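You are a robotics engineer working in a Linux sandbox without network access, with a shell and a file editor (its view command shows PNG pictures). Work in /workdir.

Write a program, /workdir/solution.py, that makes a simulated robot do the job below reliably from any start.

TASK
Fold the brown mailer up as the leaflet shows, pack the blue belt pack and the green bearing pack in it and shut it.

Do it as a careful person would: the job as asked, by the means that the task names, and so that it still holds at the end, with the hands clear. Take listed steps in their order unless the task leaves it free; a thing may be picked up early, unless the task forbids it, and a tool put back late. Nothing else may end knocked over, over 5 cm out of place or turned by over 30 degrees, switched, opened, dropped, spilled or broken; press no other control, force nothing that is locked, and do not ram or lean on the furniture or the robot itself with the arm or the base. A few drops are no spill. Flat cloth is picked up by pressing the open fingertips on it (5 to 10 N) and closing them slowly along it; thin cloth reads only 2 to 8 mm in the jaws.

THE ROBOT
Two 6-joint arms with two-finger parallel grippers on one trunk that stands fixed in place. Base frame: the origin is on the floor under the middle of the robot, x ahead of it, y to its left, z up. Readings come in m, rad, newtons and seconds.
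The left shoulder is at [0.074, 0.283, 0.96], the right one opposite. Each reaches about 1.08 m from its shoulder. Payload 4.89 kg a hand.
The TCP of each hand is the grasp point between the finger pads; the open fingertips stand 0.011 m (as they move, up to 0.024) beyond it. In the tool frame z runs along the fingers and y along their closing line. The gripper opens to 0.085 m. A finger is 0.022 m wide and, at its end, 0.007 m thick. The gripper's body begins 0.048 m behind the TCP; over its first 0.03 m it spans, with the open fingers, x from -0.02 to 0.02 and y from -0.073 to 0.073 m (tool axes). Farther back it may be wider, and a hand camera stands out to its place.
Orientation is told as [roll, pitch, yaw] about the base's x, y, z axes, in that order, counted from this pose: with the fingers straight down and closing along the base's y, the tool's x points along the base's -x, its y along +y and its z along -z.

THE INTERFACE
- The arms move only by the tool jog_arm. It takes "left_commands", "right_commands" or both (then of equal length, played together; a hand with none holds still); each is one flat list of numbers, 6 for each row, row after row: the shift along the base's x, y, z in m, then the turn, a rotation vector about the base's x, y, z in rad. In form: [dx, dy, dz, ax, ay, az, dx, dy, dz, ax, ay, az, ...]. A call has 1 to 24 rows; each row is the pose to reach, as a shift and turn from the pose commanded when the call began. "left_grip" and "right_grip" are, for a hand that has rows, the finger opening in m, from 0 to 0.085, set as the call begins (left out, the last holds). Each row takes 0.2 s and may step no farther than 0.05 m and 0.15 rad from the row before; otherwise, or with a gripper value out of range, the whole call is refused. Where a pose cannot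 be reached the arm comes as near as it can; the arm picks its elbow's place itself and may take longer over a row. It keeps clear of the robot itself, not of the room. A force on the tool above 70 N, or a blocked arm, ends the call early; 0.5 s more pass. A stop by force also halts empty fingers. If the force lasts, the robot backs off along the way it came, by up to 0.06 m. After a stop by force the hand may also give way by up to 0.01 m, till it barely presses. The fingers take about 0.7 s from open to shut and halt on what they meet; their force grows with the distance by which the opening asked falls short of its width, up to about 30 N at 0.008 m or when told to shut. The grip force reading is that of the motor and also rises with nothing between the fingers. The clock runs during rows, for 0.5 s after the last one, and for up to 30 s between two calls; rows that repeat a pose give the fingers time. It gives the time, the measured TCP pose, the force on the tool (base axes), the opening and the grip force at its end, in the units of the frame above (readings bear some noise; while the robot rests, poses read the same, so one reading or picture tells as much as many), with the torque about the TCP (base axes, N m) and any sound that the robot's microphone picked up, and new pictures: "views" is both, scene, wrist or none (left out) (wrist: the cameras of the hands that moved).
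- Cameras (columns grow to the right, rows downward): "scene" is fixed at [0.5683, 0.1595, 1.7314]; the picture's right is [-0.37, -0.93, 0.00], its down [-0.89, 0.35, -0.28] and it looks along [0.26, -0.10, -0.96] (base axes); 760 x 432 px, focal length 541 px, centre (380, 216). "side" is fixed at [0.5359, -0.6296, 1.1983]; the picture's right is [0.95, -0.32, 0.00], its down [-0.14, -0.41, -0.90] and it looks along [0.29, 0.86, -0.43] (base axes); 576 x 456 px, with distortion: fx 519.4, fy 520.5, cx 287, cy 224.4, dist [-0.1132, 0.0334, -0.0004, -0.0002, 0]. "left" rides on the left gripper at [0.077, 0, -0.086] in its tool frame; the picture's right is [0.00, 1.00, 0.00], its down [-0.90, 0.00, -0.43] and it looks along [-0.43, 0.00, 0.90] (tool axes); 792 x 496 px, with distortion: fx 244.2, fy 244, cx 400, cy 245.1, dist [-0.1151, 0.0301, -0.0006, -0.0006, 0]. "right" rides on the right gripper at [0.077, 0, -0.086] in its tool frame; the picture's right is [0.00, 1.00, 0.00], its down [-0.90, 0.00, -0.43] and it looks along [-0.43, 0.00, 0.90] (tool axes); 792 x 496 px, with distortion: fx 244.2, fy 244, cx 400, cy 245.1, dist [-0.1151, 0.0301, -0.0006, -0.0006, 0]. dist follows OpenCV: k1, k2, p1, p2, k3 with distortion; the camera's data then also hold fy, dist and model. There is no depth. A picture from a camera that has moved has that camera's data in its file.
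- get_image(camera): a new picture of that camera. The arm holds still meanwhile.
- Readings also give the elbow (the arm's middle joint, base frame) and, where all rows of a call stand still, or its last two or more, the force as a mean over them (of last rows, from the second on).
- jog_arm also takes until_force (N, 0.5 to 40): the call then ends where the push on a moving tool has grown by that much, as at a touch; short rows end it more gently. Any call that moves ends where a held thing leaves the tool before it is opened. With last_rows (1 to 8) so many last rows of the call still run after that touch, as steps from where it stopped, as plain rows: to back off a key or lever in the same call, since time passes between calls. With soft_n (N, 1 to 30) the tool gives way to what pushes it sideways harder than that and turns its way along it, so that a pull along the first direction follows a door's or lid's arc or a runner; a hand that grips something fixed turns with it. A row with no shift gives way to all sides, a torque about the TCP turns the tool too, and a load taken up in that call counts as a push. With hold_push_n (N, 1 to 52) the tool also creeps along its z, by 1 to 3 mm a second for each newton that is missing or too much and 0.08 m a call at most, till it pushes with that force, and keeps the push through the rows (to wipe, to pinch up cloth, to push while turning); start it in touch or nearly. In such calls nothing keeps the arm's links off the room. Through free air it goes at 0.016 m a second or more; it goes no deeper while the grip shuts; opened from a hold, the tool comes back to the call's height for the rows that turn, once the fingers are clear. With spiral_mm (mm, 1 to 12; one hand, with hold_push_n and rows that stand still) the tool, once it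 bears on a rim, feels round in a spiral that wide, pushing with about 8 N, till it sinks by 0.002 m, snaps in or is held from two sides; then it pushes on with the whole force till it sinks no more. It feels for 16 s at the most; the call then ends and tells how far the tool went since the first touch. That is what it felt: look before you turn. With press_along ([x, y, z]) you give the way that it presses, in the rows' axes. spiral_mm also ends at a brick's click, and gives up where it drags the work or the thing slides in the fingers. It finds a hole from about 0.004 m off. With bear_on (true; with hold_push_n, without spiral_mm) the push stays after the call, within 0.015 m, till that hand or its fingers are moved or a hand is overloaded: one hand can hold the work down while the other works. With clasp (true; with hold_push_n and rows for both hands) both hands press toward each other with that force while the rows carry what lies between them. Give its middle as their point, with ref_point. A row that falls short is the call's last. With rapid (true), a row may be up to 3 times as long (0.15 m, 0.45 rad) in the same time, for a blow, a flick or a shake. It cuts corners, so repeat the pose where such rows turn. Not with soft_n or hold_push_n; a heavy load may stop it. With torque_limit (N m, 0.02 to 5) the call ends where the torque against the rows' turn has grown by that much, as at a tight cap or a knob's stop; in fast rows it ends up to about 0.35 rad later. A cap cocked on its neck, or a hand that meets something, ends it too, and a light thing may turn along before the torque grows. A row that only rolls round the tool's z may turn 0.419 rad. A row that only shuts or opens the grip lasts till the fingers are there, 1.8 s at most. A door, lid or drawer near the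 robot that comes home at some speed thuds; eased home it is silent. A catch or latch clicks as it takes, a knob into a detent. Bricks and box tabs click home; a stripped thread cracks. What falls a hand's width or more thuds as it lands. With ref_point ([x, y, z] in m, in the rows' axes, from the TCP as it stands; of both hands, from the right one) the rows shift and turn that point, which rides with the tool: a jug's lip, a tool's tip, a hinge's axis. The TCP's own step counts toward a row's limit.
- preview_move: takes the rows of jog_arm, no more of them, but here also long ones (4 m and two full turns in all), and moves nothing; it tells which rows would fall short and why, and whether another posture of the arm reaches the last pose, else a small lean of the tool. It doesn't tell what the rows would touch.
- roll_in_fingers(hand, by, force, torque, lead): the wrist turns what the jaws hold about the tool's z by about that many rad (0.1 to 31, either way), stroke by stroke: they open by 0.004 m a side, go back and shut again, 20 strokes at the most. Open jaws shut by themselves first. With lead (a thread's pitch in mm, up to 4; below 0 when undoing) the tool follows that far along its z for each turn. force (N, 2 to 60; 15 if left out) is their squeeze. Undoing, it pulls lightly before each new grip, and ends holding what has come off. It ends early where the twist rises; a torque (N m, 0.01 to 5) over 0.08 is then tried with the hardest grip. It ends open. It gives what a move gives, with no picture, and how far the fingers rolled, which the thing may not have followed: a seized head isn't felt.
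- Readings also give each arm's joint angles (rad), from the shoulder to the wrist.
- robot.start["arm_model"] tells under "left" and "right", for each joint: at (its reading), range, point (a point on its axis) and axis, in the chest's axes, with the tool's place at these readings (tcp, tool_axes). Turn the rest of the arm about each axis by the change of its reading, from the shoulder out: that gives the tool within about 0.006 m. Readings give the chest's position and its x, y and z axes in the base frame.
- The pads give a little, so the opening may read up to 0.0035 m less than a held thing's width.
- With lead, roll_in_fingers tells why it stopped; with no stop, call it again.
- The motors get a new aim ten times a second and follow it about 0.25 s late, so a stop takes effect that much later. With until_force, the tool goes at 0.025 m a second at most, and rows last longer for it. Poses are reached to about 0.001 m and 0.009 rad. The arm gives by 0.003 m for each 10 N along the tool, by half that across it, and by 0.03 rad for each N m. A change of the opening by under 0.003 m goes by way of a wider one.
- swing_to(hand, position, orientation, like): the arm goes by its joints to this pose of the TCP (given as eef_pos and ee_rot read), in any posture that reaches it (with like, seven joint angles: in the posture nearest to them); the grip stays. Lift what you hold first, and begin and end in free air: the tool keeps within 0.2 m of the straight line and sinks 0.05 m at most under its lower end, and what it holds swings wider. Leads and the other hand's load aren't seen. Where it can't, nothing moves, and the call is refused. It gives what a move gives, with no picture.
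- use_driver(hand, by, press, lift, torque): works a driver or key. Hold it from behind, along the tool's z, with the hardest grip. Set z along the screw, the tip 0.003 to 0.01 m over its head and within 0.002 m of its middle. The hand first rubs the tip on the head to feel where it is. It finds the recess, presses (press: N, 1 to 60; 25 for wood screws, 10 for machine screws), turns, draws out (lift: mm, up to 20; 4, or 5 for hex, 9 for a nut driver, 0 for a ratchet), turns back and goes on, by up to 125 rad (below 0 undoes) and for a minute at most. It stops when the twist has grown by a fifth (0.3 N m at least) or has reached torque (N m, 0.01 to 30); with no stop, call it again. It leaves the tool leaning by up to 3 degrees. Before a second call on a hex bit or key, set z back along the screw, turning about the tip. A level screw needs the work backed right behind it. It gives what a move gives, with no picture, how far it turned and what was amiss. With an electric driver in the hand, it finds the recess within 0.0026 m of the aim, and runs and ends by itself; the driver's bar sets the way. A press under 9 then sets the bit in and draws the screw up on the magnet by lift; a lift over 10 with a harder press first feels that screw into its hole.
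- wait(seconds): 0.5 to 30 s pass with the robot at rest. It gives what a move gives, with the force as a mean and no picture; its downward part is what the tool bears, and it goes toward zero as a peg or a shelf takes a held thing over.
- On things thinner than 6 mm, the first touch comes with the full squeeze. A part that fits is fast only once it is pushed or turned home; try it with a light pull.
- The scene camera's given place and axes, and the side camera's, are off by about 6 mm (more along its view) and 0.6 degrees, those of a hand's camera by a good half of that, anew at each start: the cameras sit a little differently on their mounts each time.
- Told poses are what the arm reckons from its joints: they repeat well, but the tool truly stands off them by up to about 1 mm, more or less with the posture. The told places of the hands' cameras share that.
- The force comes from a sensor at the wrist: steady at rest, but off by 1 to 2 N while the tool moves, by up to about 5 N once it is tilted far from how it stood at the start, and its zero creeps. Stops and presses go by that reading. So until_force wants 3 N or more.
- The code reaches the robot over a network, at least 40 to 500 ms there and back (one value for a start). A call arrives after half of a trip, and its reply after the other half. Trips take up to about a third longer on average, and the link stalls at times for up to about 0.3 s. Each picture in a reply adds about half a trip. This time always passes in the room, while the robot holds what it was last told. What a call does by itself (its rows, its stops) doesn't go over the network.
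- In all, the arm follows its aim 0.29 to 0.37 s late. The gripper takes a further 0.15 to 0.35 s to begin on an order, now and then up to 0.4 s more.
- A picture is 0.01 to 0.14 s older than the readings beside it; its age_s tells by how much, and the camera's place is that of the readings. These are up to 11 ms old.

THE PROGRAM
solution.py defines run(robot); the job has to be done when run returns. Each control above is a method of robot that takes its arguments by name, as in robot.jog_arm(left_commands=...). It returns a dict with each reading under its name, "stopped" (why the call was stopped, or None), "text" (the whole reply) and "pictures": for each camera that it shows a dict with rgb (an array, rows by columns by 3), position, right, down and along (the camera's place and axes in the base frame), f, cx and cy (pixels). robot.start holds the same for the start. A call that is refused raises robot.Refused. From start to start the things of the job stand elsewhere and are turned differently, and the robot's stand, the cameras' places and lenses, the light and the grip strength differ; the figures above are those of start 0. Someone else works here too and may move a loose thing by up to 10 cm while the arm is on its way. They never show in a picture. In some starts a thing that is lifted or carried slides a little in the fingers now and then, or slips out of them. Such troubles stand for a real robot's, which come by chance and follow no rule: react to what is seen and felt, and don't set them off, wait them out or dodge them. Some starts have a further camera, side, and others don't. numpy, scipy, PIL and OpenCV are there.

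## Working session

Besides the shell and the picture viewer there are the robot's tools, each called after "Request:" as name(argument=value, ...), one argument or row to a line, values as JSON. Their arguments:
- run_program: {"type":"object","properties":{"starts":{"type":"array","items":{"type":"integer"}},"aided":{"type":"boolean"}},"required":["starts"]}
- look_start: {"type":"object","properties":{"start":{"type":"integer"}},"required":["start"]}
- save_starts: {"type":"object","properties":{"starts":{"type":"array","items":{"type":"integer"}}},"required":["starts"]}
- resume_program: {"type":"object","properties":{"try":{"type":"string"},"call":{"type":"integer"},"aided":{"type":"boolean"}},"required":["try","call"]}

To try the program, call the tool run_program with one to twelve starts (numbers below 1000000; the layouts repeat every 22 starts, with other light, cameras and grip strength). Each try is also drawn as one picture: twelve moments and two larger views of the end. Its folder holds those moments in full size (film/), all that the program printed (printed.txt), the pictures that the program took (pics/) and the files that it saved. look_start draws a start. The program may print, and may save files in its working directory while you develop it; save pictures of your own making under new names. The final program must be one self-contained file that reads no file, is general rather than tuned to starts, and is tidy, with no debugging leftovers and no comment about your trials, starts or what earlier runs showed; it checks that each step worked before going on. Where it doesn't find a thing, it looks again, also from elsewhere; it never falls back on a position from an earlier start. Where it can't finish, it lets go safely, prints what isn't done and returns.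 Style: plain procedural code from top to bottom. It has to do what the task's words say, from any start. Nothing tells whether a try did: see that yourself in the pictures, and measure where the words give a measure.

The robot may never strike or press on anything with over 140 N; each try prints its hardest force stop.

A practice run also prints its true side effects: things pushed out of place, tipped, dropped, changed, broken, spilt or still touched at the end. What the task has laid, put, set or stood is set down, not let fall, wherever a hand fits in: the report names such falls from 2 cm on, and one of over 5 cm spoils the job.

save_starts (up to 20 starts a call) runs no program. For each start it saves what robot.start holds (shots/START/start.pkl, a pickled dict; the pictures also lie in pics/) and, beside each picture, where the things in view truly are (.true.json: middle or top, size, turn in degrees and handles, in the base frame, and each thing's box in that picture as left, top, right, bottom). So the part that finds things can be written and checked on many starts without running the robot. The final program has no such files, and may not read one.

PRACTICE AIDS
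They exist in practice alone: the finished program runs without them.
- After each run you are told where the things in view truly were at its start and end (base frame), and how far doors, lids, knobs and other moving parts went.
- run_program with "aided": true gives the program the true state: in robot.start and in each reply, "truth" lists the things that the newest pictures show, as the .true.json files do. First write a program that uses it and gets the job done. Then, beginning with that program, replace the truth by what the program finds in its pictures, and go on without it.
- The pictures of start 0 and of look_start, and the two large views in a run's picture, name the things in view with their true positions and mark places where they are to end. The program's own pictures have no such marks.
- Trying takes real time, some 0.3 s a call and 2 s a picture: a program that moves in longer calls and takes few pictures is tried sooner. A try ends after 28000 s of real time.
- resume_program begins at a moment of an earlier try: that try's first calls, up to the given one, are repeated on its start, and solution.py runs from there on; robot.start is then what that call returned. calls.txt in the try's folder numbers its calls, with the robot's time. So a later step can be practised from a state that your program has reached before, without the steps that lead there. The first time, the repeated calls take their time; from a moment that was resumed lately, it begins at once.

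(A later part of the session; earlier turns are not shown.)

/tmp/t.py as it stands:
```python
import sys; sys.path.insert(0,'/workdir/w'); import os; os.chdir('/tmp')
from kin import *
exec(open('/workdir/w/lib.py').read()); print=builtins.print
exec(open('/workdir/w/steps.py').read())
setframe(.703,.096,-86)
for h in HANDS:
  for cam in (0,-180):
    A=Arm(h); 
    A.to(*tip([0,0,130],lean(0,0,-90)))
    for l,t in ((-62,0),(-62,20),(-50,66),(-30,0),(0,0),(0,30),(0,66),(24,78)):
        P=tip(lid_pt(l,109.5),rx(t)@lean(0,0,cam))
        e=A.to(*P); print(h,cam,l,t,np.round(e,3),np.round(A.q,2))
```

```bash
cd /workdir; wc -l n/*.py; cat n/b_see.py
```

```text
    6 n/M.py
   74 n/a_base.py
  377 n/b_see.py
  305 n/c_move.py
    8 n/close.py
  821 n/d_steps.py
   84 n/dry.py
    6 n/ed.py
   12 n/ends.py
   55 n/mc.py
   50 n/t.py
   27 n/tl.py
   31 n/tp.py
   91 n/z_dev.py
 1947 total

# ---------------------------------------------------------------- the mailer's shape

def rectangle(x0, x1, y0, y1):
    return [(x0, y0), (x1, y0), (x1, y1), (x0, y1)]


def make_panels():
    """Name -> (parent, a point of its crease, way it runs from there, outline on the flat blank)."""
    notch = [(10 * cos(a), -114.5 + 10 * sin(a)) for a in range(180, -1, -30)]
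    ear = [(0, 2.5), (47, 2.5), (51, 6), (51, 41), (27, 54), (0, 56)]
    wing = [(0, 2.5), (23, 12), (38, 30), (48, 50), (48, 83), (0, 102)]
    flap = [(77, 224), (77, 255), (74, 265.5), (66.5, 273), (56.5, 275.5)]
    panels = {
        'base': (None, None, None, rectangle(-93.3, 93.3, -56.5, 56.5)),
        'front': ('base', (0, -56.5), (0, -1), [(90, -114.5), (90, -56.5), (-90, -56.5), (-90, -114.5)] + notch),
        'back': ('base', (0, 56.5), (0, 1), rectangle(-90, 90, 56.5, 114.5)),
        'lid': ('back', (0, 114.5), (0, 1), rectangle(-82, 82, 114.5, 224)),
        'flap': ('lid', (0, 224), (0, 1), flap + [(-x, y) for x, y in flap[::-1]]),
    }
    for h, s in SIDE.items():
        for wall, e in (('front', -1), ('back', 1)):
            outline = [(s * (90 + r), e * (56.5 + d)) for r, d in ear]
            panels[f'{h} {wall} ear'] = (wall, (s * 90, 0), (s, 0), outline)
        panels[h + ' outer'] = ('base', (s * 93.3, 0), (s, 0), rectangle(s * 93.3, s * 151.3, -57, 57))
        panels[h + ' top'] = (h + ' outer', (s * 151.3, 0), (s, 0), rectangle(s * 151.3, s * 158.1, -55, 55))
        panels[h + ' inner'] = (h + ' top', (s * 158.1, 0), (s, 0), rectangle(s * 158.1, s * 213.3, -52.5, 52.5))
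        panels[h + ' wing'] = ('lid', (s * 82, 0), (s, 0), [(s * (82 + d), 114.5 + t) for d, t in wing])
    return panels


def make_rim(panels):
    """Points along the outlines: panel number, place, direction along the edge, direction out of the panel."""
    rows = []
    for i, (_, _, _, outline) in enumerate(panels.values()):
        a = np.array(outline, float)
        b = np.roll(a, -1, 0)
        sense = np.sign((a[:, 0] * b[:, 1] - a[:, 1] * b[:, 0]).sum())
        for p, q in zip(a, b):
            n = int(np.linalg.norm(q - p) / 4)
            t = unit(q - p)
            for k in range(n):
                rows.append([i, *(p + (q - p) * (k + 0.5) / n), 1.5, *t, 0, sense * t[1], -sense * t[0], 0])
    rows = np.array(rows)
    return rows[:, 0].astype(int), rows[:, 1:4], rows[:, 4:7], rows[:, 7:10]


PANELS = make_panels()
RIM = make_rim(PANELS)
CARD = (0.18, 0.29)


def flat_mailer(x, y, yaw):
    return {**dict.fromkeys(PANELS, 0.0), 'x': x, 'y': y, 'yaw': yaw, 'z': TABLE, 'roll': 0.0, 'pitch': 0.0}


def place_panels(q):
    """Turn and shift of each panel from the flat blank into the base frame."""
    placed = {}
    for name, (parent, point, way, _) in PANELS.items():
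        if parent is None:
            placed[name] = rz(q['yaw']) @ ry(q['roll']) @ rx(q['pitch']), vec(q['x'], q['y'], q['z'])
        else:
            R, t = placed[parent]
            fold = turn(q[name] * vec(way[1], -way[0], 0))
            c = vec(*point, 1.5)
            placed[name] = R @ fold, t + R @ (c - fold @ c)
    return np.array([p[0] for p in placed.values()]), np.array([p[1] for p in placed.values()])


# ---------------------------------------------------------------- pictures

def make_shot(name, picture):
    """A picture with its camera and the colour measures that the searches use."""
    rgb = cv2.GaussianBlur(picture['rgb'].astype(np.float32), (0, 0), 0.7)
    light = np.percentile(rgb[::4, ::4].max(2), 95)
    logs = np.log(rgb + 0.04 * light)
    dist = picture.get('dist')
    return {
        'name': name, 'rgb': rgb, 'bright': rgb.max(2) / light,
        'red': logs[..., 0] - logs[..., 1], 'yellow': logs[..., 1] - logs[..., 2],
        'position': 1000 * vec(*picture['position']),
        'axes': np.array([picture['right'], picture['down'], picture['along']], float).T,
        'focal': vec(picture['f'], picture.get('fy') or picture['f']),
        'centre': vec(picture['cx'], picture['cy']),
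        'dist': np.zeros(5) if dist is None else vec(*dist),
    }


def mount(shot, q):
    """The camera's place and axes, corrected for the way it sits on its mount."""
    e = vec(*(q.get((shot['name'], i), 0.0) for i in range(6)))
    return shot['position'] + shot['axes'] @ e[:3], shot['axes'] @ turn(e[3:])


def project(shot, q, points):
    """Pixels of points in the base frame, and whether each lies well before the lens."""
    position, axes = mount(shot, q)
    c = (points - position) @ axes
    depth = np.maximum(c[..., 2], 0.3 * np.linalg.norm(c[..., :2], axis=-1) + 1)
    x, y = c[..., 0] / depth, c[..., 1] / depth
    k1, k2, p1, p2, k3 = shot['dist']
    r2 = x * x + y * y
    g = 1 + r2 * (k1 + r2 * (k2 + r2 * k3))
    u = x * g + 2 * p1 * x * y + p2 * (r2 + 2 * x * x)
    v = y * g + p1 * (r2 + 2 * y * y) + 2 * p2 * x * y
    return np.stack([u, v], -1) * shot['focal'] + shot['centre'], depth == c[..., 2]


def sample(image, pixels, outside=np.nan):
    grid = pixels.astype(np.float32)
    flat = grid.ndim == 2
    out = cv2.remap(image, grid[None] if flat else grid, None, cv2.INTER_LINEAR, borderValue=(outside,) * 3)
    return out[0] if flat else out


def table_grid(x0, x1, y0, y1, step, z):
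    x, y = np.meshgrid(np.arange(x0, x1, step), np.arange(y0, y1, step))
    return np.stack([x, y, np.full_like(x, z)], -1)


def from_above(shot, q, grid, key):
    pixels, ahead = project(shot, q, grid)
    pixels[~ahead] = -9
    return sample(shot[key], pixels)


def silhouette(shot, q):
    """Mask of the mailer in a picture, at twice the picture's size."""
    rows, cols = shot['red'].shape
    mask = np.zeros((2 * rows, 2 * cols), np.uint8)
    R, t = place_panels(q)
    for i, (_, _, _, outline) in enumerate(PANELS.values()):
        a = np.array(outline, float)
        ring = (a[:, None] + (np.roll(a, -1, 0) - a)[:, None] * np.arange(8)[:, None] / 8).reshape(-1, 2)
        for z in (0, 1.5, 3):
            pixels = project(shot, q, np.c_[ring, np.full(len(ring), z)] @ R[i].T + t[i])[0]
            cv2.fillPoly(mask, [np.round(16 * (2 * pixels + 0.5)).astype(np.int32)], 255, shift=4)
    return mask


def learn_card(shot, q):
    """Note the card's colour in this camera, from where the mailer is known to lie."""
    inside = cv2.erode(silhouette(shot, q)[::2, ::2], np.ones((7, 7))) > 0
    inside &= shot['bright'] > 0.35
    if inside.sum() < 500:
        return False
    S['card', shot['name']] = np.median(shot['red'][inside]), np.median(shot['yellow'][inside])
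    return True


def cardness(shot):
    """About 1 on card, 0 on the room behind it, not a number where it is too dark to tell."""
    if 'card' not in shot:
        red0, yellow0 = S['card', shot['name']]
        red, yellow = shot['red'] - red0, shot['yellow'] - yellow0
        off_hue = np.maximum(np.abs(0.85 * red - 0.53 * yellow) - 0.09, 0)
        card = np.clip(1 + (red + yellow) / 0.42, 0, 1) - off_hue / 0.12
        card[(shot['bright'] < 0.27) & (card < 0.5)] = np.nan
        shot['card'] = np.clip(card, 0, 1).astype(np.float32)
    return shot['card']


def match_outline(shot, q, reach):
    """Pair points of the mailer's expected outline with the nearest edge of card in the picture."""
    panel, flat, along, out = RIM
    R, t = place_panels(q)
    R, t = R[panel], t[panel]
    points = np.einsum('nij,nj->ni', R, flat) + t
    pixels, ahead = project(shot, q, points)
    step = lambda d: project(shot, q, points + np.einsum('nij,nj->ni', R, d))[0] - pixels
    tangent = step(along)
    length = np.linalg.norm(tangent, axis=1) + 1e-9
    normal = tangent[:, ::-1] * [1, -1] / length[:, None]
    normal *= np.where((normal * step(out)).sum(1) < 0, -1, 1)[:, None]
    face = step(np.tile(vec(0, 0, 1.5), (len(flat), 1)))
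    sign = np.where((normal * face).sum(1) < 0, -1, 1)[:, None]
    flat, pixels = flat + sign * vec(0, 0, 1.5), pixels + sign * face
    mask = silhouette(shot, q)
    free = lambda d: sample(mask, 2 * (pixels + d * normal) + 0.5, 255) < 64
    keep = ahead & free(1.5) & free(3.5) & (length > 0.2)
    panel, flat, pixels, normal, length = panel[keep], flat[keep], pixels[keep], normal[keep], length[keep]
    if not keep.any():
        return None
    offsets = np.arange(-reach - 4, reach + 5.0)
    profile = sample(cardness(shot), pixels[:, None] + offsets[:, None] * normal[:, None])
    n = len(offsets) - 7
    window = np.stack([profile[:, i:i + n] for i in range(8)])
    inner, outer = window[:2].mean(0), window[6:].mean(0)
    half = (inner + outer) / 2
    edge = (window[3] >= half) & (window[4] < half) & (inner > 0.6) & (inner - outer > 0.3)
    place = offsets[:n] + 1.5 + np.clip((window[2:6] - outer) / np.maximum(inner - outer, 0.1), 0, 1).sum(0)
    edge &= np.isfinite(place)
    best = np.where(edge, np.abs(place), np.inf).argmin(1)
    rows = np.arange(len(best))
    found = edge[rows, best]
    visible = np.isfinite(profile[:, reach:reach + 9]).all(1)
    goal = (pixels * normal).sum(1) + place[rows, best]
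    return {'panel': panel[found], 'flat': flat[found], 'normal': normal[found], 'goal': goal[found],
            'weight': np.minimum(length[found], 1), 'visible': visible.sum()}


def misfit(matches, q):
    R, t = place_panels(q)
    out = []
    for shot, m in matches:
        points = np.einsum('nij,nj->ni', R[m['panel']], m['flat']) + t[m['panel']]
        out.append((project(shot, q, points)[0] * m['normal']).sum(1) - m['goal'])
    return np.concatenate(out)


def fit_mailer(shots, guess, slack, reaches=(30, 22, 16, 10, 6, 4, 3)):
    """Fit the values named in slack to the outlines in the shots.

    Gives the new values, the share of the outline that agrees, and the doubt left in each value.
    """
    q = dict(guess)
    names = list(slack)
    firmness = 1 / vec(*slack.values()) ** 2
    for reach in reaches:
        matches = [(shot, match_outline(shot, q, reach)) for shot in shots]
        matches = [(shot, m) for shot, m in matches if m and len(m['goal'])]
        if not matches:
            return dict(guess), 0.0, dict(slack)
        error = misfit(matches, q)
        slope = np.stack([(misfit(matches, {**q, k: q.get(k, 0.0) + 0.05}) - error) / 0.05 for k in names], 1)
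        drift = vec(*(q.get(k, 0.0) - guess.get(k, 0.0) for k in names))
        weights = np.concatenate([m['weight'] for _, m in matches]) / 4
        change = np.zeros(len(names))
        for scale in (reach / 2, reach / 3, reach / 4, reach / 4):
            w = weights / (1 + ((error + slope @ change) / scale) ** 2) ** 2 / max(1, scale)
            normal = slope.T @ (slope * w[:, None]) + np.diag(firmness)
            change = -np.linalg.solve(normal, slope.T @ (w * error) + firmness * drift)
        for k, d in zip(names, change):
            q[k] = q.get(k, 0.0) + d
    agree = (np.abs(error + slope @ change) < 2).sum() / max(sum(m['visible'] for _, m in matches), 30)
    return q, agree, dict(zip(names, np.sqrt(np.diag(np.linalg.inv(normal)))))


def table_rim(shot, q):
    """Mask of the table's wooden rim, which has much the colour of card."""
    yaw, on_edge = S['edge']
    line = vec(*on_edge, q['z']) + np.arange(-600, 600, 10)[:, None] * vec(cos(yaw), sin(yaw), 0)
    mask = np.zeros(shot['red'].shape, np.uint8)
    for below in (0, 10, 20):
        pixels, ahead = project(shot, q, line - vec(0, 0, below))
        cv2.polylines(mask, [pixels[ahead].astype(np.int32)], False, 1, 11)
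    return mask > 0


def stands_out(shots, q, name):
    """Whether a panel that should be folded in is seen standing out beyond the rest of the mailer."""
    grown = lambda mask, n: cv2.dilate(mask, np.ones((n, n))) > 0
    for angle in range(-60, 61, 15):
        inside, around = [], []
        for shot in shots:
            rest, whole = (silhouette(shot, {**q, name: a})[::2, ::2] for a in (q[name], angle))
            beyond = ~grown(rest, 7) & ~table_rim(shot, q) & np.isfinite(cardness(shot))
            inside += list(cardness(shot)[beyond & (whole > 0)])
            around += list(cardness(shot)[beyond & grown(whole, 21) & (whole == 0)])
        if min(len(inside), len(around)) > 200 and np.mean(inside) - np.mean(around) > 0.62:
            return True
    return False


def spot_blank(shot):
    """Rough place of the flat blank: the best match of its shape with what is brown."""
    step, half = 5.0, 64
    grid = table_grid(-100, 1400, -900, 1000, step, TABLE + 3)
    red, yellow = (np.nan_to_num(from_above(shot, {}, grid, k)) for k in ('red', 'yellow'))
    brown = np.clip(np.minimum(1.6 * red, yellow), -0.2, 0.5).astype(np.float32)
    best = (-1, None)
    for yaw in range(-180, 180, 5):
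        shape = np.zeros((2 * half + 1,) * 2, np.uint8)
        for _, _, _, outline in PANELS.values():
            corners = np.array(outline, float) @ rz(yaw)[:2, :2].T / step + half
            cv2.fillPoly(shape, [np.round(corners).astype(np.int32)], 1)
        margin = cv2.dilate(shape, np.ones((13, 13))) - shape
        inside = shape - cv2.erode(shape, np.ones((13, 13)))
        pattern = (inside / inside.sum() - margin / margin.sum()).astype(np.float32)
        _, score, _, (i, j) = cv2.minMaxLoc(cv2.matchTemplate(brown, pattern, cv2.TM_CCORR))
        if score > best[0]:
            best = (score, flat_mailer(*grid[j + half, i + half, :2], yaw))
    return best[1] if best[0] > 0.12 else None


def find_edge(shots, q):
    """The table's edge before the flat blank: the yaw that faces it squarely, and a point on it."""
    grid = table_grid(-420, 420, -340, 160, 2.0, 0.0) @ rz(q['yaw']).T + vec(q['x'], q['y'], q['z'])
    points = []
    for shot in shots:
        pixels, ahead = project(shot, q, grid)
        pixels[~ahead] = -9
        blank = sample(cv2.dilate(silhouette(shot, q), np.ones((13, 13))), 2 * pixels, 0) > 0
        tint = cv2.blur(shot['red'] + shot['yellow'], (3, 3))
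        tint, bright = sample(tint, pixels), sample(shot['bright'], pixels)
        beside = (cv2.dilate(blank.astype(np.uint8), np.ones((31, 31))) > 0) & ~blank & (bright > 0.3)
        if beside.sum() < 200:
            continue
        grey = np.percentile(tint[beside], 35)
        table = (tint < grey + 0.14) & (bright > 0.3) & ~blank
        beyond = (tint >= grey + 0.14) & (bright > 0.12) & ~blank
        rim = table[4:-4] & table[6:-2] & table[8:] & ~table[3:-5] & beyond[2:-6] & beyond[:-8]
        points.append((grid[4:-4] + grid[3:-5])[rim][:, :2] / 2)
    points = np.concatenate(points or [np.zeros((0, 2))])
    if len(points) < 60:
        return None
    best = (0, None, None)
    for yaw in q['yaw'] + np.arange(-50, 50, 0.5):
        depth = points @ vec(-sin(yaw), cos(yaw))
        votes = np.convolve(np.bincount(((depth - depth.min()) / 2).astype(int)), [1, 1, 1], 'same')
        if votes.max() > best[0]:
            best = (votes.max(), yaw, np.abs(depth - depth.min() - 2 * votes.argmax() - 1) < 4)
    votes, yaw, on_line = best
    middle = points[on_line].mean(0)
    _, spread, axes = np.linalg.svd(points[on_line] - middle, full_matrices=False)
    if votes < 60 or spread[0] / np.sqrt(votes) < 50:
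        return None
    return yaw + wrap(np.degrees(np.arctan2(axes[0, 1], axes[0, 0])) - yaw, 180), middle


PACKS = {'blue': (110, 45), 'green': (75, 40)}
PACK_HEIGHT = 16


def pack_pattern(name, yaw, step):
    """Weights that pick out a pack's coloured band and its white half against their surroundings."""
    length, width = PACKS[name]
    n = int(np.hypot(length + 70, width + 70) / 2 / step) + 1
    x, y = np.meshgrid(*[np.arange(-n, n + 1) * step] * 2)
    u, v = x * cos(yaw) + y * sin(yaw), y * cos(yaw) - x * sin(yaw)
    box = lambda a, v0, v1: np.clip(np.minimum(a - abs(u), np.minimum(v - v0, v1 - v)) / step + 0.5, 0, 1)
    grown = lambda d: box(length / 2 + d, -width / 2 - d, width / 2 + d)
    mean = lambda a: a / a.sum()
    band, white = box(length / 2, 1.5, width / 2), box(length / 2, -width / 2, 1.5)
    colour = mean(band) - mean(grown(9) - band) - 2 * mean(grown(35) - grown(18))
    light = mean(white) - mean(box(length / 2 + 9, -width / 2 - 9, 1.5) - white)
    return colour.astype(np.float32), light.astype(np.float32)


def match_pack(shot, q, name, grid, yaws):
    """Best match of a pack's top in a grid of points: score, place, yaw."""
    step = grid[0, 1, 0] - grid[0, 0, 0]
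    red, yellow, bright = (from_above(shot, q, grid, k) for k in ('red', 'yellow', 'bright'))
    red0, yellow0 = S.get(('card', shot['name']), CARD)
    red, yellow = np.nan_to_num(red - red0 + CARD[0]), np.nan_to_num(yellow - yellow0 + CARD[1])
    tint = -(red + yellow) if name == 'blue' else 2 * np.minimum(-red, yellow)
    tint = np.clip(tint - 0.15, 0, 0.55).astype(np.float32)
    pale = (np.log(np.fmax(bright, 0.3)) - np.abs(red) - np.abs(yellow)).astype(np.float32)
    best = (0.0, None, None)
    for yaw in yaws:
        colour, light = pack_pattern(name, yaw, step)
        a = cv2.filter2D(tint, -1, colour, borderType=cv2.BORDER_REPLICATE)
        b = cv2.filter2D(pale, -1, light, borderType=cv2.BORDER_REPLICATE)
        score = np.sqrt(np.maximum(a, 0) * np.clip(b if step > 3 else 0.4 * b + 0.25, 0, 0.6))
        j, i = np.unravel_index(score.argmax(), score.shape)
        if score[j, i] > best[0]:
            best = (score[j, i], grid[j, i], yaw)
    return best


def find_pack(shots, q, name, middle, span):
    """Place and yaw of a pack that lies within span of a point, by the shots that agree best; or None."""
    around = lambda p, r, step: table_grid(p[0] - r, p[0] + r, p[1] - r, p[1] + r, step, q['z'] + PACK_HEIGHT + 1)
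    found = []
    for shot in shots:
        score, place, yaw = match_pack(shot, q, name, around(middle, span, 4.0), range(0, 360, 12))
        if score > 0.08:
            found.append(match_pack(shot, q, name, around(place, 100, 2.0), yaw + np.arange(-9, 10, 3))
                         + (shot['name'] in HANDS,))
    found = [f for f in found if f[0] > 0.16]
    if not found:
        return None
    groups = [[g for g in found if np.linalg.norm(g[1] - f[1]) < 30] for f in found]
    group = max(groups, key=lambda g: sum(f[0] ** 2 for f in g))
    return max(group, key=lambda f: (f[3], f[0]))[:3]
```

```bash
cd /workdir; cat n/tp.py; cat n/t.py; cat mk; cat n/ed.py
```

```text
# pack finder test on recorded runs
exec(open('/workdir/n/t.py').read())
import os
def cases():
    out=[]
    for r in sorted(glob.glob('/workdir/runs/04[1-9]_*')):
        r=r.split('/')[-1]; D=load_run(r)
        for d in D:
            if d['where'] in('spot_from_above','seek_pack') and d['c']!='scene' and d['truth']:
                for t in d['truth']:
                    for name in PACKS:
                        if t['name'].startswith(name+' b') and t['tilt']<3:
                            p=1000*vec(*t['centre']); c=1000*vec(*d['cam']['position'])
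                            if np.linalg.norm((p-c)[:2])<(160 if d['where']=='spot_from_above' else 330): out.append((r,d,name,p,t['yaw']))
    return out
CS=cases(); print(len(CS))
import base64
def card(r):
    l=open('/workdir/runs/%s/states.txt'%r).read().split('\n')[-2].split(); s=pickle.loads(base64.b64decode(l[2]))
    for k in s:
        if isinstance(k,tuple): S[k]=s[k]
def test(show=4):
    E=[]
    for r,d,name,p,yaw in CS:
        card(r); d['sh']=d.get('sh') or d['shot']()
        f=find_pack([d['sh']],d['est'],name,p+vec(7,-5,0),130)
        if f is None: print('  none',r,d['n'],name,d['where']); continue
        e=rz(-yaw)@(f[1]-p); E.append((e[0],e[1],wrap(f[2]-yaw,180),f[0]))
        if np.hypot(*e[:2])>show or abs(E[-1][2])>4: print('  ',r,d['n'],name,d['where'],np.round(E[-1],2))
    E=np.array(E); print('rms',np.sqrt((E**2).mean(0)),'min score',E[:,3].min())
if __name__=='__main__': test()
import sys,pickle,json,time,glob
sys.path.insert(0,'/workdir/w')
exec(open('/workdir/n/a_base.py').read()); exec(open('/workdir/n/b_see.py').read())
import cam as C
np.set_printoptions(precision=2,suppress=True,linewidth=200)
NAMES={'front wall':'front','back wall':'back','lid':'lid','tuck flap':'flap'}
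for h in HANDS:
    NAMES.update({h+' outer wall':h+' outer',h+' wall top':h+' top',h+' inner wall':h+' inner',h+' front ear':h+' front ear',h+' back ear':h+' back ear',h+' lid wing':h+' wing'})
def overlay(shot,q,reach=3):
    im=np.clip(shot['rgb'][...,::-1]*(200/np.percentile(shot['rgb'],95)),0,255).astype(np.uint8).copy()
    q={**q,**shot.get('fixed',{})}
    m=silhouette(shot,q)[::2,::2]; im[(m-cv2.erode(m,np.ones((2,2))))>0]=(255,0,0)
    mm=match_outline(shot,q,reach)
    if mm:
        R,t=place_panels(q); P=np.einsum('nij,nj->ni',R[mm['panel']],mm['flat'])+t[mm['panel']]; px=project(shot,q,P)[0]
        px=px+mm['normal']*(mm['goal']-(px*mm['normal']).sum(1))[:,None]
        for p in px: cv2.circle(im,(int(round(p[0])),int(round(p[1]))),1,(0,0,255),-1)
    return im
def mos(ims,n=2,sz=None):
    sz=sz or (ims[0].shape[1],ims[0].shape[0]); ims=[cv2.resize(i,sz) for i in ims]
    while len(ims)%n: ims.append(ims[0]*0)
    cv2.imwrite('/tmp/m.png',np.vstack([np.hstack(ims[i:i+n]) for i in range(0,len(ims),n)]))
def truth_q(q,tr):
    q=dict(q); T={t['name']:t for t in tr}
    for k,v in NAMES.items():
        if 'brown mailer '+k in T: q[v]=T['brown mailer '+k]['now']
    if 'brown mailer' in T:
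        m=T['brown mailer']; a=m['yaw']; A=[(0,0)]; B=[m['centre'][:2]]
        for k,p in {'left outer wall':(-93.3,0),'right outer wall':(93.3,0),'front wall':(0,-56.5),'back wall':(0,56.5)}.items():
            if 'brown mailer '+k in T: A.append(p); B.append(T['brown mailer '+k]['pivot'][:2])
        A=vec(*A); B=1000*vec(*B)
        if len(A)>2:
            a0=A-A.mean(0); b0=B-B.mean(0); a=float(np.clip(np.degrees(np.arctan2((a0[:,0]*b0[:,1]-a0[:,1]*b0[:,0]).sum(),(a0*b0).sum())),a-.5,a+.5))
        q['x'],q['y']=(B-A@rz(a)[:2,:2].T).mean(0); q['yaw']=a
    return q
def load_run(r):
    D=pickle.load(open('/workdir/runs/%s/data.pkl'%r,'rb')); q=flat_mailer(0,0,0)
    for d in D:
        q=truth_q(q,d['truth'] or []); d['q']=q
        d['shot']=lambda d=d: make_shot(d['c'],{**d['cam'],'rgb':cv2.imread('/workdir/runs/%s/d%03d_%s.png'%(r,d['n'],d['c']))[...,::-1]})
    return D
CAM={(h,i):(3 if i<3 else 0.35) for h in HANDS for i in range(6)}
import base64
def states(r):
    out={}
    for l in open('/workdir/runs/%s/states.txt'%r):
        a=l.split(); out[a[0]]=pickle.loads(base64.b64decode(a[2]))
    return out
def cardim(sh):
    c=cardness(sh); im=np.dstack([np.nan_to_num(c)*255]*3).astype(np.uint8); im[np.isnan(c)]=(0,0,160); return im
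#!/usr/bin/env python3
# mk [final] [watch=a,b] [stop=step] [resume=run:step]
import sys,re,os,subprocess
os.chdir('/workdir'); o=dict(a.split('=') if '=' in a else (a,1) for a in sys.argv[1:])
s=''.join(open('n/'+f).read() for f in('a_base.py','b_see.py','c_move.py','d_steps.py'))
if 'final' not in o:
    steps=re.findall(r'^        (\w+)\(\)$',s[s.index('def run('):],re.M); steps.remove('let_go'); res=None
    if 'resume' in o:
        r,st=o['resume'].split(':'); l=[l.split() for l in open('runs/%s/states.txt'%r) if l.split()[0]==st][0]; res=(st,int(l[1]),l[2]); print('resume',r,'call',l[1])
    s+=(open(o['x']).read() if 'x' in o else '')+'\nSTEPNAMES=%r\nWATCH=%r\nSTOP=%r\nRESUME=%r\nAIDED=True\n'%(steps,o.get('watch','').split(','),o.get('stop'),res)+open('n/z_dev.py').read()
open('solution.py','w').write(s); subprocess.run('python3 -m py_compile solution.py; python3 w/chk.py solution.py',shell=True)
def rep(f,a,b):
    s=open('/workdir/n/'+f).read(); assert s.count(a)==1,(f,a,s.count(a)); open('/workdir/n/'+f,'w').write(s.replace(a,b))
def fn(f,name,new):
    import re
    s=open('/workdir/n/'+f).read(); m=re.search(r'^def %s\(.*?(?=^\n\n(?:def |# ---|[A-Z_]+ =)|\Z)'%name,s,re.S|re.M); assert m,name
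    open('/workdir/n/'+f,'w').write(s[:m.start()]+new.strip('\n')+'\n'+s[m.end():])
```

```bash
cd /workdir; cat n/a_base.py n/c_move.py
```

```text
"""Fold a roll-end mailer, pack two packs in it and shut it.

Lengths are in mm and angles in degrees. Most places are given in the mailer's
frame: origin on the table under the middle of its base, x to the right as seen
from its front, y toward the lid, z up.
"""
import re

import cv2
import numpy as np
from scipy.spatial.transform import Rotation

HANDS = ('left', 'right')
SIDE = {'left': -1, 'right': 1}
OTHER = {'left': 'right', 'right': 'left'}
SHOULDER = {'left': np.array([60.0, 420, 960]), 'right': np.array([60.0, -420, 960])}
TABLE = 740.0    # a first guess at the table's height, which is then measured
INSET = 32.0     # the middle of the base lies this far behind the table's edge while it is folded
# On a table beside the robot no one place suits both arms for all folds. The mailer goes from station to
# station, each given as the way along the table's edge, the way behind it and the turn from it.
STATIONS = {'walls': (720, INSET, 0), 'right ears': (620, 100, -75), 'left roll': (750, 80, -31),
            'right roll': (615, 98, -90)}
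DOWN = np.diag([-1.0, 1.0, -1.0])

# What the steps share: the robot, its last reply, the hands' aims, the model of the mailer, the places of the packs.
S = {}


class GiveUp(Exception):
    """A step did not work and cannot be made good."""


# ---------------------------------------------------------------- geometry

def vec(*a):
    return np.array(a, float)


def unit(v):
    v = np.asarray(v, float)
    return v / np.linalg.norm(v)


def sin(a):
    return np.sin(np.radians(a))


def cos(a):
    return np.cos(np.radians(a))


def turn(rotvec):
    return cv2.Rodrigues(np.radians(np.asarray(rotvec, float)))[0]


def rx(a):
    return turn([a, 0, 0])


def ry(a):
    return turn([0, a, 0])


def rz(a):
    return turn([0, 0, a])


def rotvec_of(R):
    return Rotation.from_matrix(R).as_rotvec(degrees=True)


def wrap(a, period=360):
    return (a + period / 2) % period - period / 2


# ---------------------------------------------------------------- hands

def frame():
    """Axes and origin of the mailer's frame."""
    q = S['mailer']
    return rz(q['yaw']), vec(q['x'], q['y'], q['z'])


def to_base(point):
    M, origin = frame()
    return origin + M @ vec(*point)


def to_mailer(point):
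    M, origin = frame()
    return M.T @ (point - origin)


def on_panel(name, point):
    """Where a point of the flat blank is now, in the mailer's frame."""
    turns, shifts = place_panels(S['mailer'])
    i = list(PANELS).index(name)
    return to_mailer(turns[i] @ vec(*point) + shifts[i])


def lean(tilt=0, toward=0, camera=-90):
    """A hand that leans toward one azimuth (0 right, -90 front), with its camera at another."""
    return turn(tilt * vec(-sin(toward), cos(toward), 0)) @ rz(camera - 180) @ DOWN


def outward(h):
    return 90 - 90 * SIDE[h]


def tip_depth(opening):
    """How far the fingertips stand beyond the TCP."""
    return np.sqrt(57.5 ** 2 - (opening / 2 - 5.5) ** 2) - 33


def tip(point, R, opening=0, offset=(0, 0, 0)):
    """The pose that puts the middle of the fingertips, or a point offset from it, at a point of the mailer."""
    R = frame()[0] @ R
    return to_base(point) - R @ (vec(0, 0, tip_depth(opening)) + offset), R


def measured(h):
    reply = S['reply']
    R = Rotation.from_euler('xyz', reply[h + '_ee_rot']).as_matrix() @ DOWN
    return 1000 * vec(*reply[h + '_eef_pos']) - vec(0, 0, S['sag'][h]), R


def opening_of(h):
    return 1000 * S['reply'][h + '_grip_width']


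def tip_of(h):
    p, R = measured(h)
    return to_mailer(p + R[:, 2] * tip_depth(min(85, opening_of(h))))


def shifted(pose, by):
    return pose[0] + frame()[0] @ vec(*by), pose[1]


def here(h, by=(0, 0, 0)):
    return shifted(S['aim'][h], by)


def between(a, b, t):
    return a[0] + t * (b[0] - a[0]), turn(t * rotvec_of(b[1] @ a[1].T)) @ a[1]


def rows_along(paths, step, pause):
    """Cut the hands' paths into rows of equal number."""
    rows = {h: [S['aim'][h]] for h in paths}
    for i in range(max(map(len, paths.values()))):
        legs = {h: (rows[h][-1], path[min(i, len(path) - 1)]) for h, path in paths.items()}
        count = max(max(np.linalg.norm(b[0] - a[0]) / step, np.linalg.norm(rotvec_of(b[1] @ a[1].T)) / 8)
                    for a, b in legs.values())
        count = max(1, int(np.ceil(count - 1e-6)))
        for h, (a, b) in legs.items():
            rows[h] += [between(a, b, k / count) for k in range(1, count + 1)]
    return {h: r[1:] + r[-1:] * pause for h, r in rows.items()}


def stopping_point(h, poses):
    """The aim at which a move along these poses was stopped, and the row in which that lies."""
    p = measured(h)[0]
    spots = []
    for a, b in zip(poses, poses[1:]):
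        d = b[0] - a[0]
        spots.append(between(a, b, np.clip((p - a[0]) @ d / max(d @ d, 1e-9), 0, 1)))
    i = int(np.argmin([np.linalg.norm(spot[0] - p) for spot in spots]))
    return (spots[i] if np.linalg.norm(spots[i][0] - p) < 3 else measured(h)), i


def play(rows, **options):
    """One call of jog_arm with these poses. Gives why it was stopped, and how many rows it has dealt with."""
    commands = {}
    for h, poses in rows.items():
        p0, R0 = S['aim'][h]
        commands[h + '_commands'] = [float(v) for p, R in poses
                                     for v in np.r_[(p - p0) / 1000, np.radians(rotvec_of(R @ R0.T))]]
    reply = S['reply'] = S['robot'].jog_arm(**commands, **options)
    S['clicks'] += reply['text'].count('click')
    stopped, guarded = reply['stopped'] or '', 'until_force' in options
    short = re.search(r'out of reach.*?row (\d+).*?short by ([\d.]+) m and ([\d.]+) rad', reply['text'])
    overloaded = 'passed its limit' in stopped
    for h, poses in rows.items():
        S['aim'][h], done = stopping_point(h, [S['aim'][h]] + poses) if stopped else (poses[-1], len(poses))
        if short or overloaded or 'the measured one' in stopped and not guarded:
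            S['aim'][h] = measured(h)
    if overloaded and not guarded or 'blocked' in stopped:
        raise GiveUp('an arm ran into something')
    if short and (float(short[2]) > 0.012 or float(short[3]) > 0.1):
        raise GiveUp('a pose was out of reach')
    return ('', int(short[1])) if short else (stopped, done)


def move(paths, grips=None, step=40, pause=1, carrying=False, **options):
    """Move the hands along their paths. False if a touch, or the loss of what is carried, ended it."""
    rows = rows_along({h: p if isinstance(p, list) else [p] for h, p in paths.items()}, step, pause)
    grips = {h + '_grip': float(w) / 1000 for h, w in (grips or {}).items() if w is not None}
    while any(rows.values()):
        stopped, done = play({h: r[:24] for h, r in rows.items()}, **grips, **options)
        if stopped and (carrying or 'left the tool' not in stopped):
            return False
        rows, grips = {h: r[done:] for h, r in rows.items()}, {}
        if any(rows.values()):
            rows = rows_along(rows, step, 0)
    return True


def go(h, path, grip=None, **options):
    return move({h: path}, {h: grip}, **options)


def both(path_of, grip=None, **options):
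    return move({h: path_of(h) for h in HANDS}, dict.fromkeys(HANDS, grip), **options)


def set_grip(h, grip):
    go(h, here(h), grip, pause=3)


def press(h, force, grip=None, pause=5):
    """Press straight down with this force, and keep it up until the hand is next moved."""
    go(h, here(h), grip, pause=pause, hold_push_n=force, bear_on=True, press_along=[0, 0, -1])
    S['aim'][h] = measured(h)


def bear_down(h, force):
    """Lower the hand onto what is just under it and hold that down."""
    if go(h, here(h, (0, 0, -25)), until_force=4, pause=0):
        raise GiveUp('nothing was under the hand that should hold the mailer')
    press(h, force)


def ease_off(h, grip=None, by=(0, 0, 16)):
    """Take a pressing hand off its work, and note where it then truly is."""
    go(h, here(h, by), grip)
    S['aim'][h] = measured(h)


def edge_place(point):
    """How far a point lies along the table's edge and behind it."""
    yaw, on_edge = S['edge']
    return point[:2] @ vec(cos(yaw), sin(yaw)), (point[:2] - on_edge) @ vec(-sin(yaw), cos(yaw))


def station():
    """How far the mailer lies along the table's edge and behind it, and how far it is turned from it."""
    return *edge_place(to_base((0, 0, 0))), wrap(S['mailer']['yaw'] - S['edge'][0])


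def by_edge(along, inset):
    """The point of the table that lies so far along its edge and behind it."""
    yaw, on_edge = S['edge']
    return rz(yaw) @ vec(along, on_edge @ vec(-sin(yaw), cos(yaw)) + inset, S['mailer']['z'])


def table_beside():
    """Whether the table stands at the robot's left and not before it."""
    return wrap(S['edge'][0] + 90) > 45


def sideways():
    """Whether the mailer faces the edge of such a table, and so turns its left side to the robot."""
    return table_beside() and station()[2] > -45


def aside():
    """A pose of the right hand off a table that stands beside the robot, with the mailer in view."""
    return by_edge(640, -230) + vec(0, 0, 160), rz(S['edge'][0]) @ lean(20, -110, -110)


def home(h):
    return aside() if h == 'right' and sideways() else tip((SIDE[h] * 200, 0, 135), lean())


def glide(goal):
    """Move the model of the mailer to a station in small steps, pausing at each."""
    start, (x, y, _) = S['mailer'], by_edge(*goal[:2])
    change = {'x': x - start['x'], 'y': y - start['y'], 'yaw': goal[2] - station()[2]}
    for t in np.linspace(0, 1, 8):
        S['mailer'] = {**start, **{k: start[k] + t * d for k, d in change.items()}}
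        yield


def move_box(h, goal, **options):
    """Slide and turn the mailer, which this hand grips, to a station."""
    point, R = to_mailer(S['aim'][h][0]), frame()[0].T @ S['aim'][h][1]
    go(h, [(to_base(point), frame()[0] @ R) for _ in glide(goal)], step=15, **options)


def wrist_of(h, pose):
    """Where the arm's first wrist joint is in this pose, counted from the middle of its shoulder."""
    p, R = pose
    wrist = p - 242 * R[:, 2] - SHOULDER[h]
    out = np.sqrt(max(wrist[0] ** 2 + wrist[1] ** 2 - 134 ** 2, 1))
    bearing = np.degrees(np.arctan2(wrist[1], wrist[0]) - SIDE[h] * np.arctan2(134, out))
    ahead, across = vec(cos(bearing), sin(bearing), 0), vec(-sin(bearing), cos(bearing), 0)
    link = unit(np.cross(R[:, 2], across))
    return out * ahead + vec(0, 0, wrist[2]) - 100 * link * np.sign(link @ ahead)


def reach_to_spare(h, pose):
    """By how much the arm could still stretch in this pose."""
    return 817 - np.linalg.norm(wrist_of(h, pose))


def suits_arm(h, pose, margin):
    """Whether the arm takes this pose with ease, and keeps its wrist from what leans at the back of the table."""
    wrist = wrist_of(h, pose)
    back = 337 - margin + 0.53 * (SHOULDER[h][2] + wrist[2] - S['mailer']['z'])
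    return (15 < reach_to_spare(h, pose) < 520 and edge_place(SHOULDER[h] + wrist)[1] < back
            and unit(wrist[:2]) @ unit(pose[1][:2, 0]) < 0.85)


def clearance(pose, opening):
    """Least distance between a hand in this pose and the edges of the mailer's panels."""
    p, R = pose
    turns, shifts = place_panels(S['mailer'])
    points = (np.einsum('nij,nj->ni', turns[RIM[0]], RIM[1]) + shifts[RIM[0]] - p) @ R
    points[:, 2] -= tip_depth(opening)
    half = opening / 2
    parts = [((0, 0, -18), (11, half + 10, 18)), ((0, 0, -48), (20, half / 2 + 36, 12)),
             ((0, 0, -80), (20, half / 7 + 62, 20)), ((0, 0, -200), (42, 48, 100)), ((72, 0, -112), (26, 24, 24))]
    return min(np.linalg.norm(np.maximum(np.abs(points - middle) - size, 0), axis=1).min() for middle, size in parts)


# ---------------------------------------------------------------- looking

def take(*cameras):
    return [make_shot(c, S['robot'].get_image(camera=c)['pictures'][c]) for c in cameras]


def usual_slack(q):
    slack = {'x': 6, 'y': 6, 'yaw': 3}
    for name in list(PANELS)[1:]:
        slack[name] = 1 if abs(q[name]) < 4 else 2 if name.endswith(('top', 'inner')) else 6
    return slack


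def look(*hands, **expected):
    """Find the mailer again from these hands. True if the folds named have come to the angles expected."""
    shots = S['shots'] = take(*(hands or HANDS))
    before = S['mailer']
    after = {**before, **{name.replace('_', ' '): angle for name, angle in expected.items()}}
    q, agree, _ = fit_mailer(shots, after, usual_slack(after))
    changed = True
    if expected and agree < 0.9:
        old, old_agree, _ = fit_mailer(shots, before, usual_slack(before))
        if old_agree > agree + 0.05 and max(abs(old[k] - after[k]) for k in PANELS) > 20:
            q, agree, changed = old, old_agree, False
    if agree < 0.6:
        q, agree = max([(q, agree), search_around(shots, after)], key=lambda f: f[1])
    if agree < 0.4:
        if hands:
            return look(**expected)
        raise GiveUp('the mailer is not to be seen as it should be')
    S['mailer'] = q
    return changed


def search_around(shots, guess):
    """Fit a mailer that may have been moved by a hand's width."""
    fits = []
    for dx in range(-90, 91, 45):
        for dy in range(-90, 91, 45):
            start = {**guess, 'x': guess['x'] + dx, 'y': guess['y'] + dy}
            fits.append(fit_mailer(shots, start, {'x': 40, 'y': 40, 'yaw': 15}, (45, 30, 18, 10, 6))[:2])
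    q = max(fits, key=lambda f: f[1])[0]
    return fit_mailer(shots, q, usual_slack(q))[:2]


def fold(change, cameras, what, **expected):
    """Make a fold and see that it is there; make it once more if it is not."""
    for _ in range(2):
        change()
        if look(*cameras, **expected):
            return
    raise GiveUp(what + ' would not fold')
```

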